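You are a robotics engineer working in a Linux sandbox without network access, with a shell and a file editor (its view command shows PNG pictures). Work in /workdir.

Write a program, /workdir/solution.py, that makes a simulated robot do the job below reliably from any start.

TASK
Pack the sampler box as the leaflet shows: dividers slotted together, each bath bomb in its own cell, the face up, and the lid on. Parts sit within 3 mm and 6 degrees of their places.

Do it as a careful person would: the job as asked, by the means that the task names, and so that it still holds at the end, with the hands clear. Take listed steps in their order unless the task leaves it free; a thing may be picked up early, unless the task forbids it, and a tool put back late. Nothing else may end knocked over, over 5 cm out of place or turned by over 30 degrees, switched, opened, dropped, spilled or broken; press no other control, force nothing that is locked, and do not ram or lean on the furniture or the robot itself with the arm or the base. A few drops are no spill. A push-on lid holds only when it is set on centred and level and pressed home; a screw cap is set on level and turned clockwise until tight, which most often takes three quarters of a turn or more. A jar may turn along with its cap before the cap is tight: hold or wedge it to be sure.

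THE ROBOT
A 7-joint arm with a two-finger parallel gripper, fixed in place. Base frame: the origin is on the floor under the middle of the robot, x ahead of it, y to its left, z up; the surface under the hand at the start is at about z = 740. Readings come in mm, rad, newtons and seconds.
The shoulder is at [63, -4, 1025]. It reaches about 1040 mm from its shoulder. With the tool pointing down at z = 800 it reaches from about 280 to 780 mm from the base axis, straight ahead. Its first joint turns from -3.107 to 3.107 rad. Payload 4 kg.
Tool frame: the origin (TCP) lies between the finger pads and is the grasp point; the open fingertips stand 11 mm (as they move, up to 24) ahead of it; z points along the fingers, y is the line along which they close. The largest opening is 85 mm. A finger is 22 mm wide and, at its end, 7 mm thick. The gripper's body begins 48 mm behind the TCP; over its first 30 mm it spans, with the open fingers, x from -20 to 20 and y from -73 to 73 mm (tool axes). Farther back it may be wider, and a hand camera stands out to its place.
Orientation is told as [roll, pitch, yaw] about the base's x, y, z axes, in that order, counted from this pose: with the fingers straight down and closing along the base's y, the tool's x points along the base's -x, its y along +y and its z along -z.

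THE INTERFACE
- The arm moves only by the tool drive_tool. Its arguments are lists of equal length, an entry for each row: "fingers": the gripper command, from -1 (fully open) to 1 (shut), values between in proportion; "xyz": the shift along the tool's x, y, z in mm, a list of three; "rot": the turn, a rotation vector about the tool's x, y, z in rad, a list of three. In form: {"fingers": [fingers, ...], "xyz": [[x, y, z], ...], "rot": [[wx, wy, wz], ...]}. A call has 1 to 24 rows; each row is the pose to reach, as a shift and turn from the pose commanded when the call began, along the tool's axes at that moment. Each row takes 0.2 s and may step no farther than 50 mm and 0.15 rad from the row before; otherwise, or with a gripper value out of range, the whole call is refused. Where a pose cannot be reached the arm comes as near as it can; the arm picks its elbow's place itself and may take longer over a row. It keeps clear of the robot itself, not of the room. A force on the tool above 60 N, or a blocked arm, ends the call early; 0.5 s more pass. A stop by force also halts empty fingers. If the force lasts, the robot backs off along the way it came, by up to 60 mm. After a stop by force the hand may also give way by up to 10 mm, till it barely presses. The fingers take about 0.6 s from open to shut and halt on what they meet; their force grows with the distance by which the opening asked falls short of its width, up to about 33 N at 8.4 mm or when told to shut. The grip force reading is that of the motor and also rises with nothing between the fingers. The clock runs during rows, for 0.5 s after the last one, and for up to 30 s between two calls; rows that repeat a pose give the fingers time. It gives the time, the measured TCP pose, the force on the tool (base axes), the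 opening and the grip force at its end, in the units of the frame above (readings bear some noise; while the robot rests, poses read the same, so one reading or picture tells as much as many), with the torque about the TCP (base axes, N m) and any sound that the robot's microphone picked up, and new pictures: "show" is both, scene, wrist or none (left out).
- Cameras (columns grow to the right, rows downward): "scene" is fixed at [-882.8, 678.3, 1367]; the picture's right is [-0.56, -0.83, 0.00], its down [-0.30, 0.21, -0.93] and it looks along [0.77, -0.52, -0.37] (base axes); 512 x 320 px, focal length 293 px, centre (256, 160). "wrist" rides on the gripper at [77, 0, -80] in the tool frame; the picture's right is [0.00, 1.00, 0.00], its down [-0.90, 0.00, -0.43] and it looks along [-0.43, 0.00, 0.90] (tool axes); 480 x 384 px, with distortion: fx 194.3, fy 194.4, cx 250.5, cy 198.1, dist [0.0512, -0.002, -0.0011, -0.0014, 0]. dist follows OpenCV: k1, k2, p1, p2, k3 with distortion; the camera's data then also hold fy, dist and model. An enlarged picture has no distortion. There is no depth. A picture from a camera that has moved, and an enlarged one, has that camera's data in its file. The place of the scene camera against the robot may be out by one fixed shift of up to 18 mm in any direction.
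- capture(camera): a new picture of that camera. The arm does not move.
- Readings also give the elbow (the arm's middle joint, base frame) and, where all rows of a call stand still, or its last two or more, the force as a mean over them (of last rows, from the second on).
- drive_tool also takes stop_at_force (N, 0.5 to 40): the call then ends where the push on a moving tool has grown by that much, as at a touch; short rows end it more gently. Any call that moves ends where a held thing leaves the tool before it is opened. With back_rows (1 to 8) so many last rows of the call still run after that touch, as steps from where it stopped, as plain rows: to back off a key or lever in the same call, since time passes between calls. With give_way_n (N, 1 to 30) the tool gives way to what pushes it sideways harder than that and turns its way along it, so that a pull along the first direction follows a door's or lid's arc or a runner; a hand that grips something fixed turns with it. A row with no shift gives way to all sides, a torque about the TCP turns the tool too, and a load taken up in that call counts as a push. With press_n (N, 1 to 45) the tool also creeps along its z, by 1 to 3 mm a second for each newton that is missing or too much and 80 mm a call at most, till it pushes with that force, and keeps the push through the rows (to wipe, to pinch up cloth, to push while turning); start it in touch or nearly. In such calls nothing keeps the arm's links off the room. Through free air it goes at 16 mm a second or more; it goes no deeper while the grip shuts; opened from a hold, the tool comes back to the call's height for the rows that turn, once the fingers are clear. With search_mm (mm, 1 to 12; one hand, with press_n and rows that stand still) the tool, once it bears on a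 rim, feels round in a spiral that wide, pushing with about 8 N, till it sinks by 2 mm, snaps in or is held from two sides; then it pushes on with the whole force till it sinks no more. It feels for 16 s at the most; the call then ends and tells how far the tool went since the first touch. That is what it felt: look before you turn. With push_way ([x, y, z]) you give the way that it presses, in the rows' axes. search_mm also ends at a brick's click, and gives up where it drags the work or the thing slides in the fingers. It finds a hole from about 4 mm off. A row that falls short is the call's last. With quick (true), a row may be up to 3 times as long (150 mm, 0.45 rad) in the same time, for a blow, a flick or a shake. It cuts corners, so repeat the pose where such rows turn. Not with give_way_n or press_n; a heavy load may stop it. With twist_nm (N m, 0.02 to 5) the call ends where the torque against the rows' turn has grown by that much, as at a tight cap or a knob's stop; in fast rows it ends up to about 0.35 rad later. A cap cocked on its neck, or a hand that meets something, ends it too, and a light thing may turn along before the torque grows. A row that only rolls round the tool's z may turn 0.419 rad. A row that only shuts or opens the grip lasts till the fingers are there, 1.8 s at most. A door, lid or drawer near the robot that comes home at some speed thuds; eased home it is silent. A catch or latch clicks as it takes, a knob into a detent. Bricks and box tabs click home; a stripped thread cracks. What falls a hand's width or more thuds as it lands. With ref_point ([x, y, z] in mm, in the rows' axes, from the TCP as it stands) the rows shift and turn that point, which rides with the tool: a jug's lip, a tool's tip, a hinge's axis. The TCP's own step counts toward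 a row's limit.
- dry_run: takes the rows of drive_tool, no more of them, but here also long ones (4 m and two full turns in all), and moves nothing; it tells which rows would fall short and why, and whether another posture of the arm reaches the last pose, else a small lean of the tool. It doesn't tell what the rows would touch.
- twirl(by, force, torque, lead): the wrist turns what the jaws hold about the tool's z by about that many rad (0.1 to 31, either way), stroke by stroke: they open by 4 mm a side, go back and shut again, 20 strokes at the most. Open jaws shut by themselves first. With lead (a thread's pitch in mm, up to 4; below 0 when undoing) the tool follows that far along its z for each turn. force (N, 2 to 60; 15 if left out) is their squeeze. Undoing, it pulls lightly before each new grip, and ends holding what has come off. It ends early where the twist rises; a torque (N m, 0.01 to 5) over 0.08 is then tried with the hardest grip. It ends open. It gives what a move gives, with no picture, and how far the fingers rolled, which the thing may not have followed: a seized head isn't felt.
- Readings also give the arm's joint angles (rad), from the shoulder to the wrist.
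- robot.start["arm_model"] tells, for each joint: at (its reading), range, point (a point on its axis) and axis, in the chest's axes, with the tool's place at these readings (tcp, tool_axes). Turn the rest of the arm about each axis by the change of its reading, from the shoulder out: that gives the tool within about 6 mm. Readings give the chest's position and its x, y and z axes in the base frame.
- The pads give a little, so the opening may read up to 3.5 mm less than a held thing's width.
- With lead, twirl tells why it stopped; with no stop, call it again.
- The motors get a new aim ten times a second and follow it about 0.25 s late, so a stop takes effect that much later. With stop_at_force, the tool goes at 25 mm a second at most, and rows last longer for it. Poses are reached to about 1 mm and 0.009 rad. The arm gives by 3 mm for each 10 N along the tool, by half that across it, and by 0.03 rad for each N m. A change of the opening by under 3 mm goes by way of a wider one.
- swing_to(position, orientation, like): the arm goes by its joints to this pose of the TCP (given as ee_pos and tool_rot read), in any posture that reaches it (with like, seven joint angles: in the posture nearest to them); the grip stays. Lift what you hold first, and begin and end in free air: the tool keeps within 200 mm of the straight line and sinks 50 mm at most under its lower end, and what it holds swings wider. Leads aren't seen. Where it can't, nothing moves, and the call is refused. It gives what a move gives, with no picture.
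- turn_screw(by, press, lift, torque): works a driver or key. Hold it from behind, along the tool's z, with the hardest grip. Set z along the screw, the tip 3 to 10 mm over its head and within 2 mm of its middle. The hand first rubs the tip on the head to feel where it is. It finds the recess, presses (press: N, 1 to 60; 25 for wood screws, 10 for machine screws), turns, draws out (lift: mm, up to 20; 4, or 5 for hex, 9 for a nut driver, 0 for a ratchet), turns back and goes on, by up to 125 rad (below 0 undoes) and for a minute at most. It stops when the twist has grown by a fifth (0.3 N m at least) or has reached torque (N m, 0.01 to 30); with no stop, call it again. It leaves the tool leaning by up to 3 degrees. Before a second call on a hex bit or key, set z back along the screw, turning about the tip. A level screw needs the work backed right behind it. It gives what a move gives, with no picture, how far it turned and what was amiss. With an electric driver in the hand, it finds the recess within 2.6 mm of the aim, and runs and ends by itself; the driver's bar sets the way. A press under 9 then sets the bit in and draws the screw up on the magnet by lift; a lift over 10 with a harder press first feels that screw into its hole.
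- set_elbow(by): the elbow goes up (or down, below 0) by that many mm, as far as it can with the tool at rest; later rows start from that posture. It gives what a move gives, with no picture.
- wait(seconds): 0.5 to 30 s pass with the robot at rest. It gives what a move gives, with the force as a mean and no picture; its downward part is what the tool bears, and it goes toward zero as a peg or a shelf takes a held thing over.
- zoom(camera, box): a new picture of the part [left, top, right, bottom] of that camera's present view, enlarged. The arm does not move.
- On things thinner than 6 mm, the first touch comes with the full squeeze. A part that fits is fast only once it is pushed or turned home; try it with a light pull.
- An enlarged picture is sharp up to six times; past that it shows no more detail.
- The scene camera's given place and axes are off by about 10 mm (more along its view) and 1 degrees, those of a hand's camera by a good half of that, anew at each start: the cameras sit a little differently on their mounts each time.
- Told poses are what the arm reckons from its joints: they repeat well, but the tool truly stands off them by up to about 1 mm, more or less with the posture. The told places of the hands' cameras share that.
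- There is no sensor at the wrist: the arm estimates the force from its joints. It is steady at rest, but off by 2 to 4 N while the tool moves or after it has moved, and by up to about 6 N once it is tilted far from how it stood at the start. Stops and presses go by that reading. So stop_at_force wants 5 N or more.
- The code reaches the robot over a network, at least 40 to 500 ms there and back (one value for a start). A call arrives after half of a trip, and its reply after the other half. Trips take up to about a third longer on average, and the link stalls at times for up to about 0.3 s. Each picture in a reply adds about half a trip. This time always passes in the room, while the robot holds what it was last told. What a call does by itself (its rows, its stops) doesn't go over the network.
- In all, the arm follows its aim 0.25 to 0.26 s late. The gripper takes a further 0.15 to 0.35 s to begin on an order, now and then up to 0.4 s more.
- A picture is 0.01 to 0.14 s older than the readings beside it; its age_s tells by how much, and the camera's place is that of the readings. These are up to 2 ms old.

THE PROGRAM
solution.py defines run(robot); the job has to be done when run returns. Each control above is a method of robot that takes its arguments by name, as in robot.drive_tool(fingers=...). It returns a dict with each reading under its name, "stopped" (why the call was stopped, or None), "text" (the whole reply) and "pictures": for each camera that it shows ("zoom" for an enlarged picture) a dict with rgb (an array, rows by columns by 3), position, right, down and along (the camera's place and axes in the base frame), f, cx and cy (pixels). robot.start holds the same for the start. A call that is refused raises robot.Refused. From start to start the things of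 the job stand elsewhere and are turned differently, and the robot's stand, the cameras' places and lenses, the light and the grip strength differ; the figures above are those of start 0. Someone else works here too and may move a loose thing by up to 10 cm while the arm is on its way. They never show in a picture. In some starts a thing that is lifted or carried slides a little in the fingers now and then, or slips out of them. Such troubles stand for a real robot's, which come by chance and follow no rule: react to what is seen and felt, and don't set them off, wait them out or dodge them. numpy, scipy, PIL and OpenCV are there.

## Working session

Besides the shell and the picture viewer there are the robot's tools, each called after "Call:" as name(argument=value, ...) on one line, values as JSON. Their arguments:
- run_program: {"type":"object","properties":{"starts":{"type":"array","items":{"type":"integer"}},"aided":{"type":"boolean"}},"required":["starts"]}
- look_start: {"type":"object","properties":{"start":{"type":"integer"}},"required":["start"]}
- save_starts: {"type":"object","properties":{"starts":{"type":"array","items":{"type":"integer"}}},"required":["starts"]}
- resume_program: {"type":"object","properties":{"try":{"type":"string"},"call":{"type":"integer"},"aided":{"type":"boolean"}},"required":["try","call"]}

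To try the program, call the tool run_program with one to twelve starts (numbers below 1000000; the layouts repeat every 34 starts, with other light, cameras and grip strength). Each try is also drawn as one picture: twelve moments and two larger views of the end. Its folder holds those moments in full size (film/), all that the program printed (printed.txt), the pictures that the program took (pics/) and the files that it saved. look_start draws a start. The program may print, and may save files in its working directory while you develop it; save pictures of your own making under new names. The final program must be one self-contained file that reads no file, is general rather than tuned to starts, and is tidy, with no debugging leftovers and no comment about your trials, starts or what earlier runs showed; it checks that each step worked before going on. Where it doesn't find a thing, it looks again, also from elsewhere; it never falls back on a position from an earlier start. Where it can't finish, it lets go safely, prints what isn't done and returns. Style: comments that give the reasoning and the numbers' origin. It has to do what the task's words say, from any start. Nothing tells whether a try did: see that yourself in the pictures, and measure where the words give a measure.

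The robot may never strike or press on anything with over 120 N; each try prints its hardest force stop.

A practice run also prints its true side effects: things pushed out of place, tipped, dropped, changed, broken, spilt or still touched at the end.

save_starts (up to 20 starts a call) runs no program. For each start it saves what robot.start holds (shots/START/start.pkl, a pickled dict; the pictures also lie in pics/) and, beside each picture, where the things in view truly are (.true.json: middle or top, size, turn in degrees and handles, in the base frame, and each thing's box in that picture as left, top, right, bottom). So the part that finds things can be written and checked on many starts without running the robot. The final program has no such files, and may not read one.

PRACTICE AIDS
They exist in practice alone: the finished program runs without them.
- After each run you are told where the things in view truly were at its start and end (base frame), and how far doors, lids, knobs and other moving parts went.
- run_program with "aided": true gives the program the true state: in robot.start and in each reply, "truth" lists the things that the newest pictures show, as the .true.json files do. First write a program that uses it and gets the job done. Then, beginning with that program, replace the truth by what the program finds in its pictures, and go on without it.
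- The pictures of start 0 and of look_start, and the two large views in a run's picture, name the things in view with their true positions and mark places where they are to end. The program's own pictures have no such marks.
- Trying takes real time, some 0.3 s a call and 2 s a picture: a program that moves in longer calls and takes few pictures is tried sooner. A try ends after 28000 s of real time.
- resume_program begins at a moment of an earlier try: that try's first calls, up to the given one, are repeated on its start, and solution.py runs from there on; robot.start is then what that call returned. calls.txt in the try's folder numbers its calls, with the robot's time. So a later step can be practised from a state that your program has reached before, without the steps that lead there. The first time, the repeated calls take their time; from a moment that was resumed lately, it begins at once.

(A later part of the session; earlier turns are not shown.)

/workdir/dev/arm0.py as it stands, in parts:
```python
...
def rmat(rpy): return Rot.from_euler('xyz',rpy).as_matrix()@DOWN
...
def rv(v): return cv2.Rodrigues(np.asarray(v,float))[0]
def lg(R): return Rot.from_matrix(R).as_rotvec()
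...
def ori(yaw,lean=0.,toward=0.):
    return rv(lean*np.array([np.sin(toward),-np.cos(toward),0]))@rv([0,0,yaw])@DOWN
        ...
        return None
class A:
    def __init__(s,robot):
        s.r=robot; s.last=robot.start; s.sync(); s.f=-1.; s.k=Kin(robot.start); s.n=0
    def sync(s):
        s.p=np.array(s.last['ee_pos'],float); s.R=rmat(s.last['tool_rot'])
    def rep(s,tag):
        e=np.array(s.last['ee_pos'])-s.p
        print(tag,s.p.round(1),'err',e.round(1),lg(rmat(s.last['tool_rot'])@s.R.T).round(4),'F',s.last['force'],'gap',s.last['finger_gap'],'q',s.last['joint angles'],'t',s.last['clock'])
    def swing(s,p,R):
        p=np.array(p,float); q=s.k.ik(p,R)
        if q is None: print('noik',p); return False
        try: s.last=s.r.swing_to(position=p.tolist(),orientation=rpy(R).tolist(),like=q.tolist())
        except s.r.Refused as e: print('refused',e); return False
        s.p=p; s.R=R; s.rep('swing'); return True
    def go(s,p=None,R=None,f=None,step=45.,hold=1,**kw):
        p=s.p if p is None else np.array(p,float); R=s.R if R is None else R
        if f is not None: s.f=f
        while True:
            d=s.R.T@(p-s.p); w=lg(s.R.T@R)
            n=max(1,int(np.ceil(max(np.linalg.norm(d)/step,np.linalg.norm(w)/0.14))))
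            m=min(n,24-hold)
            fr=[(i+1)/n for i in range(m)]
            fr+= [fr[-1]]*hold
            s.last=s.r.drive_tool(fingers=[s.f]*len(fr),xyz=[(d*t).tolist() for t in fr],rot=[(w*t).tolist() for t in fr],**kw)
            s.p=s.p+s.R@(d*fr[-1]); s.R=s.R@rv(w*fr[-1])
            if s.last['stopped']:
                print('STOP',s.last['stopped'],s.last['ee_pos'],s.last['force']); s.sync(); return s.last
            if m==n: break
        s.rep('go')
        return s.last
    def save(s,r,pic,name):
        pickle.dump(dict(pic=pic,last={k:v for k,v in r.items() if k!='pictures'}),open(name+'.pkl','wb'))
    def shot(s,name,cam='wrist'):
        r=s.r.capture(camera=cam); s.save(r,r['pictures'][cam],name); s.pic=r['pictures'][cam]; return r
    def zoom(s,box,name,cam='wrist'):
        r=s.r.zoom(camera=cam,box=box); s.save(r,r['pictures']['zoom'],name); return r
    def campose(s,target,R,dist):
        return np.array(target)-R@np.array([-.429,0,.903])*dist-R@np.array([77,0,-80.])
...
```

View /workdir/pics/m.png

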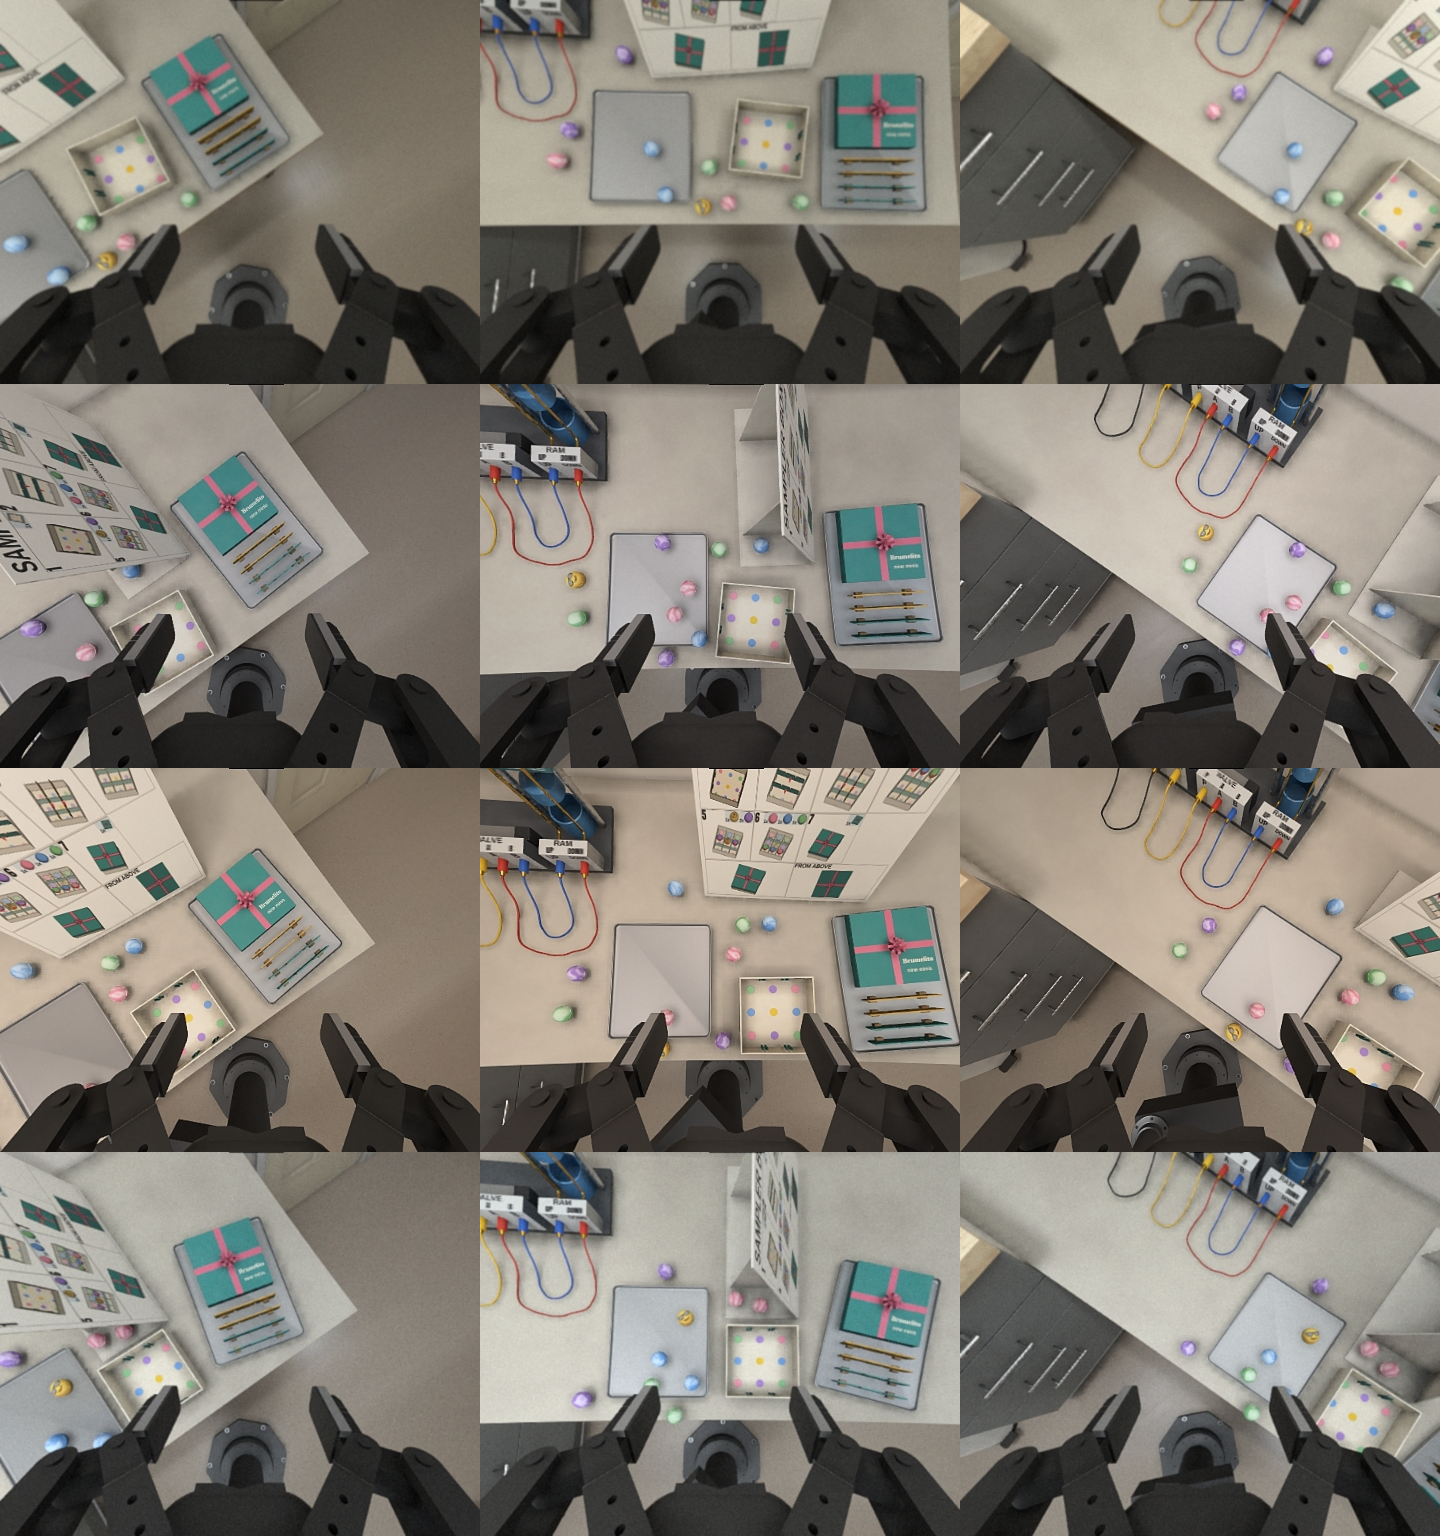

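```bash
cd /workdir; cat dev/arm0.py > solution.py; cat >> solution.py <<'EOF'
def proj(pic,P):
    P=np.array(P)-pic['position']; x=P@pic['right']/(P@pic['along']); y=P@pic['down']/(P@pic['along'])
    if 'dist' in pic:
        r2=x*x+y*y; k=1+pic['dist'][0]*r2; x*=k; y*=k
    return pic['cx']+pic['f']*x,pic['cy']+pic['f']*y
def run(robot):
    a=A(robot)
    pickle.dump(robot.start,open('start.pkl','wb'))
    a.go([a.p[0],a.p[1],1100])
    def view(name,T,yaw,lean,dist,half,toward=None,swing=False):
        R=ori(np.radians(yaw),np.radians(lean),np.radians(yaw+180 if toward is None else toward))
        p=a.campose(T,R,dist)
        if swing:
            a.go([a.p[0],a.p[1],1000]); a.swing([p[0],p[1],1000],R)
        a.go(p,R,hold=2)
        a.zoom([int(250-half*1.25),int(198-half),int(250+half*1.25),int(198+half)],name)
    B=[438,228,742]
    view('c0',B,90,10,260,75,swing=True)
    view('c1',B,150,10,260,75)
    view('c2',B,210,10,260,75)
    view('c3',B,270,10,260,75)
    view('c4',B,330,10,260,75)
    view('c5',B,300,25,330,60)
    view('c6',B,210,40,230,85)
    view('c7',B,120,25,200,95)
    a.shot('c7w')
    # guides
    u=np.array([np.cos(np.radians(46)),np.sin(np.radians(46)),0]); v=np.array([-u[1],u[0],0])
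    G=np.array([438,228,760])+u*82+v*28
    view('g0',G,226,25,175,32)
    view('g1',G,226,55,175,32)
    view('g2',G,160,50,175,32)
    # dividers
    D=np.array([614,-31,760.])
    a.go([a.p[0],a.p[1],950])
    view('d0',D,230,70,200,75)
    d=np.array([np.cos(np.radians(-40)),np.sin(np.radians(-40)),0])
    for i,t in enumerate([-70,-28,28,70]):
        x,y=proj(a.shot('d0w')['pictures']['wrist'] if i==0 else a.pic,D+d*t)
        a.zoom([int(x-40),int(y-32),int(x+40),int(y+32)],f'd0z{i}')
    view('d1',D+[32,38,0],230,25,200,80)
    view('d2',D+[42,50,0],230,55,170,50)
    view('l0',[755,140,778],230,35,170,32)
    view('l1',[755,140,778],230,70,170,32)
    view('l2',[755,140,765],200,60,280,80)
    a.go([a.p[0],a.p[1],950])
    view('b0',[301,272,758],230,25,170,32)
    view('b1',[301,272,758],140,80,170,32)
    view('f0',[179,365,758],230,15,170,32)
    view('f1',[179,365,751],160,80,170,32)
    a.go([200,400,950],ori(np.radians(150)),hold=2)
    s=a.shot('sc','scene')['pictures']['scene']; x,y=proj(s,[200,400,1030])
    a.zoom([int(x-50),int(y-40),int(x+50),int(y+40)],'h0','scene')
    a.go(R=ori(np.radians(255)),hold=2)
    a.zoom([int(x-50),int(y-40),int(x+50),int(y+40)],'h1','scene')
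EOF
```

```text
(no output)
```

Call:
run_program(starts=[5], aided=true)

```text
start 5: the program crashed; ended at 52 s after 31 calls; force stops 0; side effects: none; picture: runs/007_start5/film.png
truly, at the start (base frame, mm): sampler box middle [438.0, 228.0, 763.0], turned 46.0 degrees; card divider middle [614.0, -31.0, 758.0], turned -40.0 degrees; card divider middle [635.0, -6.0, 758.0], turned -40.0 degrees; card divider middle [656.0, 19.0, 758.0], turned -40.0 degrees; card divider middle [677.0, 45.0, 758.0], turned -40.0 degrees; mini bath bomb middle [470.0, 404.0, 758.0], turned 98.0 degrees; mini bath bomb middle [486.0, 631.0, 758.0], turned -14.0 degrees; mini bath bomb middle [541.0, 440.0, 758.0], turned 144.0 degrees; mini bath bomb middle [301.0, 272.0, 758.0], turned 143.0 degrees; mini face bath bomb middle [179.0, 365.0, 751.0], turned -13.0 degrees; mini bath bomb middle [165.0, 641.0, 758.0], turned 24.0 degrees; mini bath bomb middle [80.0, 590.0, 758.0], turned -113.0 degrees; mini bath bomb middle [591.0, 395.0, 758.0], turned 52.0 degrees; mini bath bomb middle [243.0, 409.0, 762.0], turned 144.0 degrees; sampler lid middle [755.0, 140.0, 765.0], turned -40.0 degrees; divider pan middle [707.0, 82.0, 747.0], turned -40.0 degrees
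truly, at the end (base frame, mm): sampler box middle [438.0, 228.0, 763.0], turned 46.0 degrees; card divider middle [614.0, -31.0, 758.0], turned -40.0 degrees; card divider middle [635.0, -6.0, 758.0], turned -40.0 degrees; card divider middle [656.0, 19.0, 758.0], turned -40.0 degrees; card divider middle [677.0, 45.0, 758.0], turned -40.0 degrees; mini bath bomb middle [470.0, 404.0, 758.0], turned 98.0 degrees; mini bath bomb middle [486.0, 631.0, 758.0], turned -14.0 degrees; mini bath bomb middle [541.0, 440.0, 758.0], turned 144.0 degrees; mini bath bomb middle [301.0, 272.0, 758.0], turned 143.0 degrees; mini face bath bomb middle [179.0, 365.0, 751.0], turned -13.0 degrees; mini bath bomb middle [165.0, 641.0, 758.0], turned 24.0 degrees; mini bath bomb middle [80.0, 590.0, 758.0], turned -113.0 degrees; mini bath bomb middle [591.0, 395.0, 758.0], turned 52.0 degrees; mini bath bomb middle [243.0, 409.0, 762.0], turned 144.0 degrees; sampler lid middle [755.0, 140.0, 765.0], turned -40.0 degrees; sampler leaflet middle [741.0, 477.0, 873.0], turned -48.0 degrees
.0003  0.0003] F [-0.7, -1.0, -0.1] gap 85.1 q [0.131, 0.456, -0.564, 1.894, 0.391, 0.712, -0.38] t 18.6
go [438.  235.1 900.4] err [ 0.4 -0.1 -0. ] [ 0.0055 -0.     -0.0012] F [-1.5, -0.5, 0.3] gap 85.1 q [-0.188, 0.642, -0.967, 1.808, 0.494, 0.874, 0.618] t 21.6
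go [431.8 231.6 900.4] err [-0.1  0.3 -0.3] [0.0017 0.003  0.0016] F [-3.0, -2.4, 0.1] gap 85.1 q [-0.208, 0.874, -1.211, 1.644, 0.672, 1.23, 1.494] t 24.6
go [454.8 198.9 966.9] err [-0.   0.   0.1] [-0.0038 -0.0001 -0.002 ] F [-1.2, -2.5, 1.5] gap 85.1 q [-0.494, 0.846, -1.293, 1.573, 0.4, 1.229, 1.318] t 26.9
go [381.3 195.3 853.7] err [15.8  0.7 23.7] [-0.055   0.0156  0.3213] F [-2.9, -0.5, 0.6] gap 85.1 q [-0.318, 0.426, -0.766, 2.531, 0.002, -0.297, 0.545] t 29.9
go [420.7 257.9 836.9] err [-6.6  8.9 19.5] [-0.0595  0.0185  0.3201] F [-3.0, -2.8, 0.1] gap 85.1 q [0.641, 0.681, -0.487, 1.789, -2.274, -1.103, 0.817] t 34.3
go [450.7 281.5 829.9] err [-15.6  16.5  17.2] [-0.0581  0.0118  0.3267] F [-2.8, -0.4, 0.5] gap 85.1 q [-0.19, 0.862, -1.175, 2.032, -1.878, -0.654, 2.574] t 38.7
go [429.7 259.7 803.2] err [-8.6  9.6 18.9] [-0.0597  0.0117  0.3283] F [-2.7, 2.0, -0.1] gap 85.1 q [-0.593, 1.41, -1.302, 2.454, -0.567, -0.745, 1.913] t 41.6
go [417.5 327.3 808.7] err [  1.  -49.7  13.9] [-0.0109 -0.0315  1.3363] F [-2.5, 1.0, 0.0] gap 85.1 q [-0.466, 1.585, -1.461, 2.531, -0.616, -1.171, 1.862] t 43.2
go [417.5 327.3 950. ] err [ -3.1 -51.3  13.7] [-0.0122 -0.0319  1.3328] F [-1.0, 0.0, -0.1] gap 85.1 q [-0.571, 1.171, -1.838, 2.435, -1.187, -0.979, 1.925] t 45.2
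go [ 555.2 -101.1  802.7] err [168.  401.3  68.6] [-0.1057  0.043   0.9468] F [-2.5, 0.4, -0.3] gap 85.1 q [0.035, 1.599, -0.956, 0.038, -0.141, 1.719, 1.681] t 51.1
Traceback (most recent call last):
  File "solution.py", line 116, in run
    a.zoom([int(x-40),int(y-32),int(x+40),int(y+32)],f'd0z{i}')
    ~~~~~~^^^^^^^^^^^^^^^^^^^^^^^^^^^^^^^^^^^^^^^^^^^^^^^^^^^^^
  File "solution.py", line 72, in zoom
    r=s.r.zoom(camera=cam,box=box); s.save(r,r['pictures']['zoom'],name); return r
Refused: -3410 is not a number from 0 to 480
```

```bash
cd /workdir; cut -c1-150 runs/007*/printed.txt | awk '{print}' | head -40; cat > dev/pm.py <<'EOF'
import sys,cv2,numpy as np,pickle
d=sys.argv[1]; cols=int(sys.argv[2]); sc=float(sys.argv[3]); ims=[]
for n in sys.argv[4:]:
    i=pickle.load(open(f'{d}/{n}.pkl','rb'))['pic']['rgb'][:,:,::-1].copy(); cv2.putText(i,n,(3,14),0,.5,(0,0,255),1); ims.append(i)
h=max(i.shape[0] for i in ims); w=max(i.shape[1] for i in ims)
ims=[cv2.copyMakeBorder(i,0,h-i.shape[0],0,w-i.shape[1],0) for i in ims]
while len(ims)%cols: ims.append(np.zeros_like(ims[0]))
m=np.vstack([np.hstack(ims[i:i+cols]) for i in range(0,len(ims),cols)])
cv2.imwrite('/workdir/pics/m.png',cv2.resize(m,None,fx=sc,fy=sc,interpolation=cv2.INTER_CUBIC if sc>1 else cv2.INTER_AREA))
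EOF
python3 dev/pm.py runs/007_start5 4 1 g0 g1 g2 d0 d0z0 d0z1 d1 d2 l0 l1 l2 b0 b1 f0 f1 h0
```

```text
go [ 457.5  -47.2 1100. ] err [-0.2 -0.5  0.2] [0. 0. 0.] F [-2.2, -2.6, 0.5] gap 85.1 q [-2.416, -0.648, -1.463, 1.424, -0.656, 1.751, -2.299] t 1.0
go [ 457.5  -47.2 1000. ] err [ 0.4  0.3 -0.6] [0.002 0.002 0.   ] F [-2.3, -2.3, 0.8] gap 85.1 q [-2.407, -0.745, -1.532, 1.677, -0.747, 1.518, -2.20
swing [ 438.   220.9 1000. ] err [-0.5  0.5 -0.2] [ 0.0005 -0.0039  0.0009] F [-1.7, -2.9, 1.0] gap 85.1 q [0.62, 0.417, -0.014, 1.494, 0.154, 1.333, 
go [438.  220.9 900.4] err [0.  0.1 0.2] [ 0.0005 -0.0039  0.0009] F [-2.2, -4.1, 0.9] gap 85.1 q [0.628, 0.525, 0.002, 1.669, 0.164, 1.054, -2.286] t
go [444.2 224.4 900.4] err [ 0.   0.2 -0.1] [-0.0019  0.0006 -0.0003] F [-2.3, -3.2, 1.9] gap 85.1 q [0.476, 0.456, -0.225, 1.815, 0.351, 0.85, -1.429
go [444.2 231.6 900.4] err [0.3 0.1 0.1] [ 0.0024 -0.0003  0.0003] F [-0.7, -1.0, -0.1] gap 85.1 q [0.131, 0.456, -0.564, 1.894, 0.391, 0.712, -0.38] 
go [438.  235.1 900.4] err [ 0.4 -0.1 -0. ] [ 0.0055 -0.     -0.0012] F [-1.5, -0.5, 0.3] gap 85.1 q [-0.188, 0.642, -0.967, 1.808, 0.494, 0.874, 0.61
go [431.8 231.6 900.4] err [-0.1  0.3 -0.3] [0.0017 0.003  0.0016] F [-3.0, -2.4, 0.1] gap 85.1 q [-0.208, 0.874, -1.211, 1.644, 0.672, 1.23, 1.494] t
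go [454.8 198.9 966.9] err [-0.   0.   0.1] [-0.0038 -0.0001 -0.002 ] F [-1.2, -2.5, 1.5] gap 85.1 q [-0.494, 0.846, -1.293, 1.573, 0.4, 1.229, 1.318]
go [381.3 195.3 853.7] err [15.8  0.7 23.7] [-0.055   0.0156  0.3213] F [-2.9, -0.5, 0.6] gap 85.1 q [-0.318, 0.426, -0.766, 2.531, 0.002, -0.297, 0.5
go [420.7 257.9 836.9] err [-6.6  8.9 19.5] [-0.0595  0.0185  0.3201] F [-3.0, -2.8, 0.1] gap 85.1 q [0.641, 0.681, -0.487, 1.789, -2.274, -1.103, 0.8
go [450.7 281.5 829.9] err [-15.6  16.5  17.2] [-0.0581  0.0118  0.3267] F [-2.8, -0.4, 0.5] gap 85.1 q [-0.19, 0.862, -1.175, 2.032, -1.878, -0.654, 
go [429.7 259.7 803.2] err [-8.6  9.6 18.9] [-0.0597  0.0117  0.3283] F [-2.7, 2.0, -0.1] gap 85.1 q [-0.593, 1.41, -1.302, 2.454, -0.567, -0.745, 1.9
go [417.5 327.3 808.7] err [  1.  -49.7  13.9] [-0.0109 -0.0315  1.3363] F [-2.5, 1.0, 0.0] gap 85.1 q [-0.466, 1.585, -1.461, 2.531, -0.616, -1.171, 
go [417.5 327.3 950. ] err [ -3.1 -51.3  13.7] [-0.0122 -0.0319  1.3328] F [-1.0, 0.0, -0.1] gap 85.1 q [-0.571, 1.171, -1.838, 2.435, -1.187, -0.979,
go [ 555.2 -101.1  802.7] err [168.  401.3  68.6] [-0.1057  0.043   0.9468] F [-2.5, 0.4, -0.3] gap 85.1 q [0.035, 1.599, -0.956, 0.038, -0.141, 1.719
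Traceback (most recent call last):
  File "solution.py", line 116, in run
    a.zoom([int(x-40),int(y-32),int(x+40),int(y+32)],f'd0z{i}')
    ~~~~~~^^^^^^^^^^^^^^^^^^^^^^^^^^^^^^^^^^^^^^^^^^^^^^^^^^^^^
  File "solution.py", line 72, in zoom
    r=s.r.zoom(camera=cam,box=box); s.save(r,r['pictures']['zoom'],name); return r
Refused: -3410 is not a number from 0 to 480Traceback (most recent call last):
  File "/workdir/dev/pm.py", line 4, in <module>
    i=pickle.load(open(f'{d}/{n}.pkl','rb'))['pic']['rgb'][:,:,::-1].copy(); cv2.putText(i,n,(3,14),0,.5,(0,0,255),1); ims.append(i)
                  ~~~~^^^^^^^^^^^^^^^^^^^^^
FileNotFoundError: [Errno 2] No such file or directory: 'runs/007_start5/d0z0.pkl'
```

View /workdir/pics/m.png

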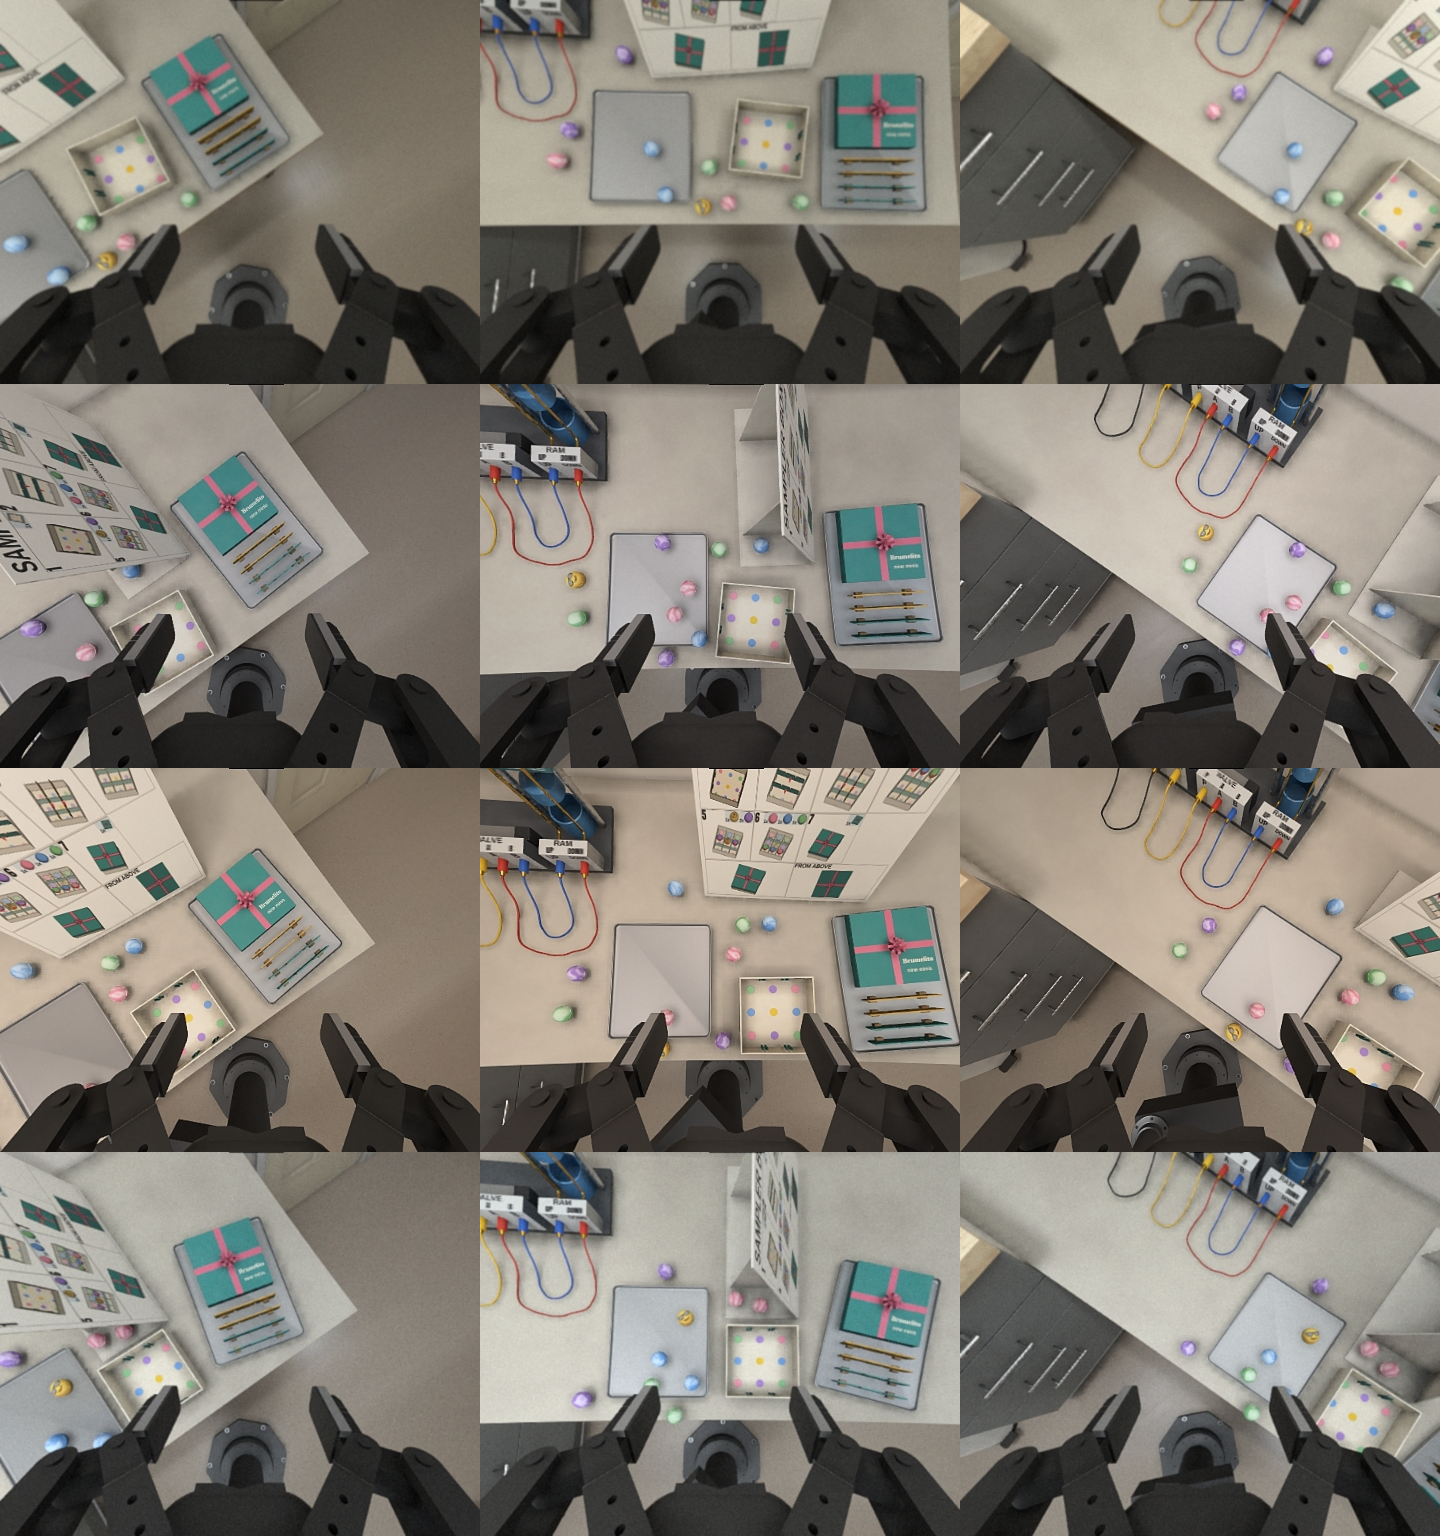

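```bash
cd /workdir; cat > dev/cal0.py <<'EOF'
import sys; sys.path.insert(0,'/workdir/dev')
from arm0 import *
from scipy.optimize import least_squares
def load(d,n): return pickle.load(open(f'{d}/{n}.pkl','rb'))
def cam(pic,last,x):
    Rt=rmat(last['tool_rot']); C=np.array([pic['right'],pic['down'],pic['along']]).T
    return pic['position']+C@x[:3],C@rv(x[3:6])
def pr(pic,last,x,P):
    p,C=cam(pic,last,x); Q=(P-p)@C
    return np.c_[pic['cx']+pic['f']*Q[:,0]/Q[:,2],pic['cy']+pic['f']*Q[:,1]/Q[:,2]]
def dots(rgb):
    lab=cv2.cvtColor(cv2.GaussianBlur(rgb,(0,0),1),cv2.COLOR_RGB2LAB).astype(float)
    ab=lab[...,1:]-np.median(lab[100:280,150:330,1:].reshape(-1,2),0)
    ch=np.linalg.norm(ab,axis=2)
    n,l,st,ce=cv2.connectedComponentsWithStats((ch>12).astype(np.uint8)); out=[]
    for i in range(1,n):
        if st[i,4]<150 or st[i,4]>3000 or st[i,4]<.68*st[i,2]*st[i,3]: continue
        m=cv2.dilate((l==i).astype(np.uint8),np.ones((5,5)))>0
        c=np.median(ab[l==i],0); w=np.clip((ab@c/(c@c)-.3)/.4,0,1)*m
        yy,xx=np.mgrid[:384,:480]
        out.append([(w*xx).sum()/w.sum(),(w*yy).sum()/w.sum(),w.sum()])
    return np.array(out)
if __name__=='__main__':
    d='runs/007_start5'
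    V=[load(d,f'c{i}') for i in range(8)]
    g=np.array([[i,j] for i in(-1,0,1) for j in(-1,0,1)],float)
    def model(y): 
        c,s=np.cos(y[3]),np.sin(y[3]); return np.c_[y[0]+y[4]*(g[:,0]*c-g[:,1]*s),y[1]+y[4]*(g[:,0]*s+g[:,1]*c),np.full(9,y[2])]
    y0=np.array([438,228,742,np.radians(46),56]); obs=[]
    for v in V:
        D=dots(v['pic']['rgb']); u=pr(v['pic'],v['last'],np.zeros(6),model(y0))
        o=[(k,D[np.argmin(np.linalg.norm(D[:,:2]-u[k],axis=1))]) for k in range(9) if np.linalg.norm(D[:,:2]-u[k],axis=1).min()<30]
        o=[(k,q) for k,q in o if q[2]>.8*np.median([q[2] for k,q in o])]
        obs.append(o); print(len(o),v['pic']['f'],v['pic']['cx'],v['pic']['cy'],np.sqrt(o[len(o)//2][1][2]/np.pi)/v['pic']['f']*260)
    def res(z,off=0):
        r=[]
        for v,o in zip(V,obs):
            u=pr(v['pic'],v['last'],z[:6],model(z[6:11]))
            r+=[(u[k]-q[:2]-off)/v['pic']['f']*260 for k,q in o]
        return np.concatenate(r)
    for off in(0,.5):
        s=least_squares(res,np.r_[np.zeros(6),y0],args=(off,),x_scale=[1,1,1,.01,.01,.01,1,1,1,.01,1])
        print(s.x.round(4),np.degrees(s.x[9]),s.fun.std())
    i=0
    for o in obs:
        r=s.fun[i:i+2*len(o)].reshape(-1,2); i+=2*len(o); print(r.mean(0).round(2),r.std(0).round(2))
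    print(np.sqrt(np.diag(np.linalg.inv(s.jac.T@s.jac)))*.2)
    for v in V:
        Rt=rmat(v['last']['tool_rot']); print(Rt.T@(v['pic']['position']-v['last']['ee_pos']),Rt.T@v['pic']['along'],Rt.T@v['pic']['right'],v['pic']['age_s'])
EOF
python3 dev/cal0.py; python3 dev/pm.py runs/007_start5 4 .8 c0 c3 c5 c7 g0 g1 g2 c7w
```

```text
Traceback (most recent call last):
  File "/workdir/dev/cal0.py", line 31, in <module>
    D=dots(v['pic']['rgb']); u=pr(v['pic'],v['last'],np.zeros(6),model(y0))
                               ~~^^^^^^^^^^^^^^^^^^^^^^^^^^^^^^^^^^^^^^^^^^
  File "/workdir/dev/cal0.py", line 9, in pr
    p,C=cam(pic,last,x); Q=(P-p)@C
        ~~~^^^^^^^^^^^^
  File "/workdir/dev/cal0.py", line 6, in cam
    Rt=rmat(last['tool_rot']); C=np.array([pic['right'],pic['down'],pic['along']]).T
            ~~~~^^^^^^^^^^^^
KeyError: 'tool_rot'
```

View /workdir/pics/m.png

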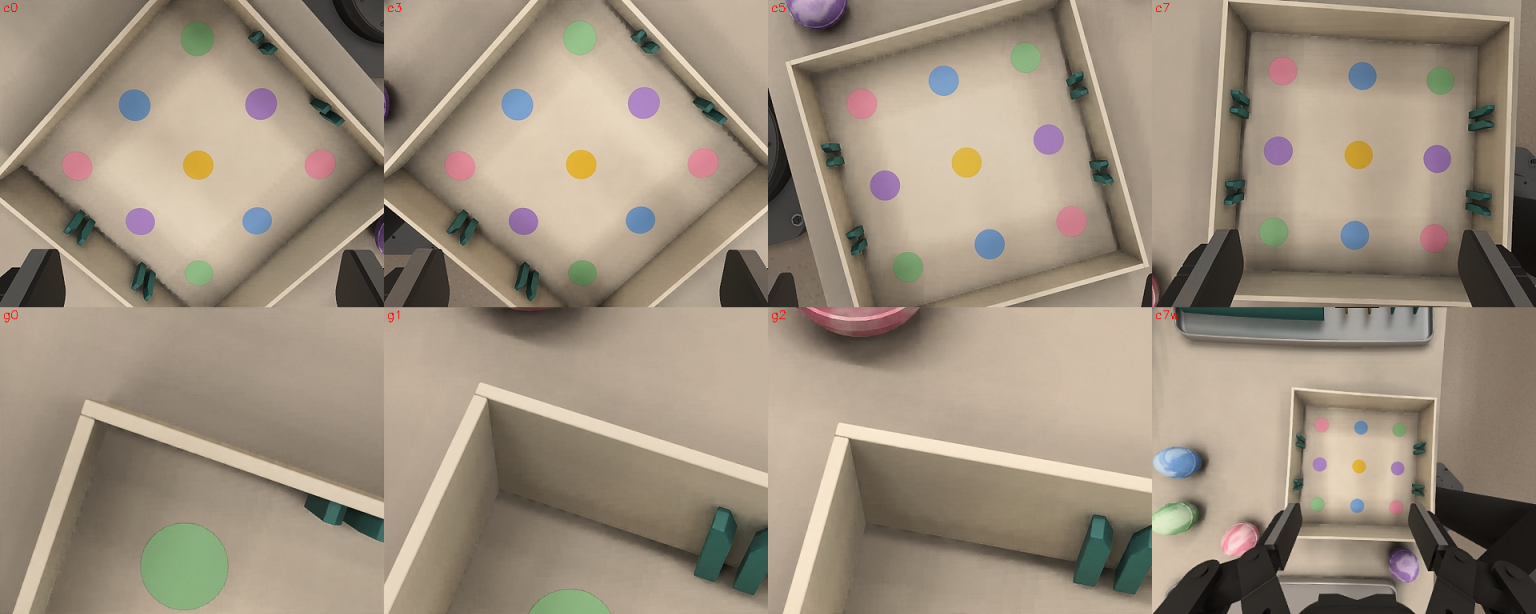

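```bash
cd /workdir; sed -i "s/    Rt=rmat(last\['tool_rot'\]); C=/    C=/; /^    for v in V:$/{N;/Rt=rmat/d}" dev/cal0.py; python3 dev/cal0.py; python3 -c "
import pickle
for n in ['c7w','c7']:
    print(pickle.load(open('runs/007_start5/'+n+'.pkl','rb'))['last'].keys())
d=pickle.load(open('runs/007_start5/c7w.pkl','rb')); print(d['last']['text'][:300])"
```

```text
8 501.6 241.9 191.9 9.647990981136816
9 501.6 241.9 191.9 9.640834691258991
9 501.6 241.9 191.9 9.668061358794402
8 501.6 241.9 191.9 10.247686751689102
9 501.6 241.9 191.9 9.659037530791078
9 625.4 241.2 192.1 7.818620557982649
9 443.3 241.6 191.8 10.25419414108864
9 397.7 241.3 191.8 11.546687775273991
[-1.583800e+00 -4.707700e+00 -5.746000e+00  6.800000e-03 -3.800000e-03
 -1.080000e-02  4.384350e+02  2.291298e+02  7.445739e+02  8.054000e-01
  5.632360e+01] 46.14649320820309 0.12034046843136247
[-1.857500e+00 -4.982200e+00 -5.642000e+00  6.800000e-03 -3.800000e-03
 -1.060000e-02  4.384330e+02  2.291290e+02  7.445318e+02  8.053000e-01
  5.631260e+01] 46.13876059321333 0.11997051967822686
[0.23 0.02] [0.04 0.04]
[ 0.03 -0.05] [0.03 0.05]
[ 0.01 -0.12] [0.02 0.01]
[ 0.04 -0.02] [0.02 0.01]
[-0.19  0.09] [0.03 0.06]
[-0.07  0.09] [0.11 0.1 ]
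[ 0.04 -0.14] [0.03 0.04]
[-0.07  0.14] [0.09 0.1 ]
[0.26169317 0.26479998 0.7840635  0.000974   0.0009491  0.00412603
 0.03053284 0.02956435 0.14704563 0.00414907 0.17585273]
dict_keys(['stopped', 'text', 'taken', 'truth'])
dict_keys(['stopped', 'text', '2.05 times; it has an f, cx and cy of its own', 'truth'])
taken
```

```bash
cd /workdir; python3 - <<'EOF'
s=open('dev/arm0.py').read()
s=s.replace("""            if m==n: break
        s.rep('go')""","""            if m==n: break
        if s.verbose: s.rep('go')
        if np.linalg.norm(s.p-s.last['ee_pos'])>4 or np.linalg.norm(lg(rmat(s.last['tool_rot'])@s.R.T))>.03:
            print('SHORT',{k:v for k,v in s.last.items() if k not in('text','truth','pictures')}); s.sync()""")
s=s.replace("class A:\n","class A:\n    verbose=False\n")
s=s.replace("s.p=p; s.R=R; s.rep('swing'); return True","s.p=p; s.R=R\n        if s.verbose: s.rep('swing')\n        return True")
s+='''
def proj(pic,P):
    P=np.array(P)-pic['position']; x=P@pic['right']/(P@pic['along']); y=P@pic['down']/(P@pic['along'])
    if 'dist' in pic:
        r2=x*x+y*y; k=1+pic['dist'][0]*r2; x*=k; y*=k
    return pic['cx']+pic['f']*x,pic['cy']+pic['f']*y
def view(a,name,T,yaw,tilt,dist,half,up=80):
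    "camera looks toward azimuth yaw, tilt from vertical (negative: camera on the far side)"
    R=ori(np.radians(yaw),np.radians(tilt-25.4),np.radians(yaw))
    p=a.campose(T,R,dist)
    if a.p[2]<900: a.go(a.p+[0,0,up])
    if not a.swing(p+[0,0,up],R): return
    a.go(p,R,hold=2)
    a.zoom([int(250-half*1.25),int(198-half),int(250+half*1.25),int(198+half)],name)
'''
open('dev/arm0.py','w').write(s)
EOF
cat dev/arm0.py > solution.py; cat >> solution.py <<'EOF'
def run(robot):
    a=A(robot)
    a.go([a.p[0],a.p[1],1100])
    B=np.array([438,228,742.])
    view(a,'c0',B,90,5,300,75)
    view(a,'c1',B,180,5,300,75)
    view(a,'c2',B,270,5,300,75)
    view(a,'c3',B,340,25,300,75)
    view(a,'c4',B,136,30,300,75)
    view(a,'c5',B,226,0,400,60)
    u=np.array([np.cos(np.radians(46)),np.sin(np.radians(46)),0]); v=np.array([-u[1],u[0],0])
    G=np.array([438,228,760])+u*82+v*28
    view(a,'g0',G,60,10,175,32)
    view(a,'g1',G,58,50,175,32)
    view(a,'g2',G,110,45,175,32)
    D=np.array([614,-31,760.])
    d=np.array([np.cos(np.radians(-40)),np.sin(np.radians(-40)),0])
    view(a,'d0',D,50,60,200,80)
    a.shot('d0w')
    for i,t in enumerate([-70,-28]):
        x,y=proj(a.pic,D+d*t)
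        a.zoom([int(x-40),int(y-32),int(x+40),int(y+32)],f'd0z{i}')
    view(a,'d1',D+[32,38,0],230,0,220,80)
    view(a,'d2',D+[42,50,0]-d*50,50,40,170,40)
    view(a,'d3',D+[21,25,0]-d*55,320,35,170,40)
    view(a,'l0',[755,140,778],200,-10,170,32)
    view(a,'l1',[755,140,778],200,-60,170,32)
    view(a,'l2',[755,140,765],230,-30,300,80)
    view(a,'b0',[301,272,758],230,0,170,32)
    view(a,'b1',[301,272,758],120,70,170,32)
    view(a,'f0',[179,365,758],230,0,170,32)
    view(a,'f1',[179,365,751],150,70,170,32)
    a.go(a.p+[0,0,100])
    a.swing([200,400,950],ori(np.radians(165)))
    s=a.shot('sc','scene')['pictures']['scene']; x,y=proj(s,[200,400,1030])
    a.zoom([int(x-50),int(y-40),int(x+50),int(y+40)],'h0','scene')
    a.go(R=ori(np.radians(255)),hold=2)
    a.zoom([int(x-50),int(y-40),int(x+50),int(y+40)],'h1','scene')
EOF
```

```text
(no output)
```

Call:
run_program(starts=[5])

```text
start 5: the program ran to its end; ended at 208 s after 82 calls; force stops 0; side effects: none; picture: runs/008_start5/film.png
truly, at the start (base frame, mm): sampler box middle [438.0, 228.0, 763.0], turned 46.0 degrees; card divider middle [614.0, -31.0, 758.0], turned -40.0 degrees; card divider middle [635.0, -6.0, 758.0], turned -40.0 degrees; card divider middle [656.0, 19.0, 758.0], turned -40.0 degrees; card divider middle [677.0, 45.0, 758.0], turned -40.0 degrees; mini bath bomb middle [470.0, 404.0, 758.0], turned 98.0 degrees; mini bath bomb middle [486.0, 631.0, 758.0], turned -14.0 degrees; mini bath bomb middle [541.0, 440.0, 758.0], turned 144.0 degrees; mini bath bomb middle [301.0, 272.0, 758.0], turned 143.0 degrees; mini face bath bomb middle [179.0, 365.0, 751.0], turned -13.0 degrees; mini bath bomb middle [165.0, 641.0, 758.0], turned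 24.0 degrees; mini bath bomb middle [80.0, 590.0, 758.0], turned -113.0 degrees; mini bath bomb middle [591.0, 395.0, 758.0], turned 52.0 degrees; mini bath bomb middle [243.0, 409.0, 762.0], turned 144.0 degrees; sampler lid middle [755.0, 140.0, 765.0], turned -40.0 degrees; divider pan middle [707.0, 82.0, 747.0], turned -40.0 degrees
truly, at the end (base frame, mm): sampler box middle [438.0, 228.0, 763.0], turned 46.0 degrees; card divider middle [612.0, -32.0, 758.0], turned -40.0 degrees; card divider middle [633.0, -7.0, 758.0], turned -40.0 degrees; card divider middle [654.0, 19.0, 758.0], turned -40.0 degrees; card divider middle [675.0, 44.0, 758.0], turned -40.0 degrees; mini bath bomb middle [470.0, 404.0, 758.0], turned 98.0 degrees; mini bath bomb middle [486.0, 631.0, 758.0], turned -14.0 degrees; mini bath bomb middle [541.0, 440.0, 758.0], turned 144.0 degrees; mini bath bomb middle [301.0, 272.0, 758.0], turned 143.0 degrees; mini face bath bomb middle [179.0, 365.0, 751.0], turned -13.0 degrees; mini bath bomb middle [165.0, 641.0, 758.0], turned 24.0 degrees; mini bath bomb middle [80.0, 590.0, 758.0], turned -113.0 degrees; mini bath bomb middle [243.0, 409.0, 762.0], turned 144.0 degrees; sampler lid middle [754.0, 139.0, 765.0], turned -40.0 degrees; bath bomb pan middle [296.0, 487.0, 745.0], turned -45.0 degrees; red air hose middle [206.0, 771.0, 751.0]
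SHORT {'stopped': None, 'clock': 144.3, 'ee_pos': [688.0, 115.3, 802.1], 'tool_rot': [0.131, 1.421, -2.67], 'force': [-4.3, 4.1, 37.1], 'mean force': [-4.47, 3.59, 38.21], 'torque': [-1.99, 3.4, -1.03], 'finger_gap': 85.1, 'grip_force': 0.0, 'joint angles': [0.023, 1.253, -0.016, 2.079, 0.305, -1.597, 0.091], 'elbow': [460.1, 4.1, 1156.1], "joints allow a turn about the tool's z of": [4.712, -4.712], 'chest position': [-0.7, -0.0, 1024.8], 'chest axes': [[1.0, 0.0, 0.0007], [0.0, 1.0, 0.0], [-0.0007, 0.0, 1.0]]}
SHORT {'stopped': None, 'clock': 145.8, 'ee_pos': [681.1, 111.3, 859.5], 'tool_rot': [-0.002, 1.487, -2.796], 'force': [-2.1, 1.5, -0.5], 'torque': [-0.06, 0.07, -0.66], 'finger_gap': 85.1, 'grip_force': 0.0, 'joint angles': [0.009, 1.155, -0.01, 2.157, 0.333, -1.646, 0.065], 'elbow': [444.9, -1.9, 1195.1], "joints allow a turn about the tool's z of": [5.061, -4.887], 'chest position': [-0.1, 0.1, 1024.9], 'chest axes': [[1.0, 0.0, 0.0], [0.0, 1.0, 0.0], [0.0, 0.0, 1.0]]}
SHORT {'stopped': None, 'clock': 168.7, 'ee_pos': [278.7, 246.5, 870.9], 'tool_rot': [-0.003, 0.436, -2.269], 'force': [-1.7, -0.8, 0.7], 'torque': [0.18, -0.18, -0.17], 'finger_gap': 85.1, 'grip_force': 0.1, 'joint angles': [-0.199, 0.688, -1.501, 2.527, 1.59, 0.777, -1.614], 'elbow': [314.1, -63.0, 1354.0], 'out of reach, approached as far as the arm can': 'row 1 (row 1: joint 4 at its end (1 is at the shoulder); short by 8.0 mm and 0.0 rad)', "joints allow a turn about the tool's z of": [1.396, -4.712], 'chest position': [-0.1, 0.1, 1024.9], 'chest axes': [[1.0, 0.0, 0.0], [0.0, 1.0, 0.0], [0.0, 0.0, 1.0]]}
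```

```bash
cd /workdir; python3 dev/pm.py runs/008_start5 4 1 g0 g1 g2 d0 d0z0 d0z1 d1 d2 d3 l0 l1 l2 b0 b1 f0 f1 || rm pics/m.png
```

```text
(no output)
```

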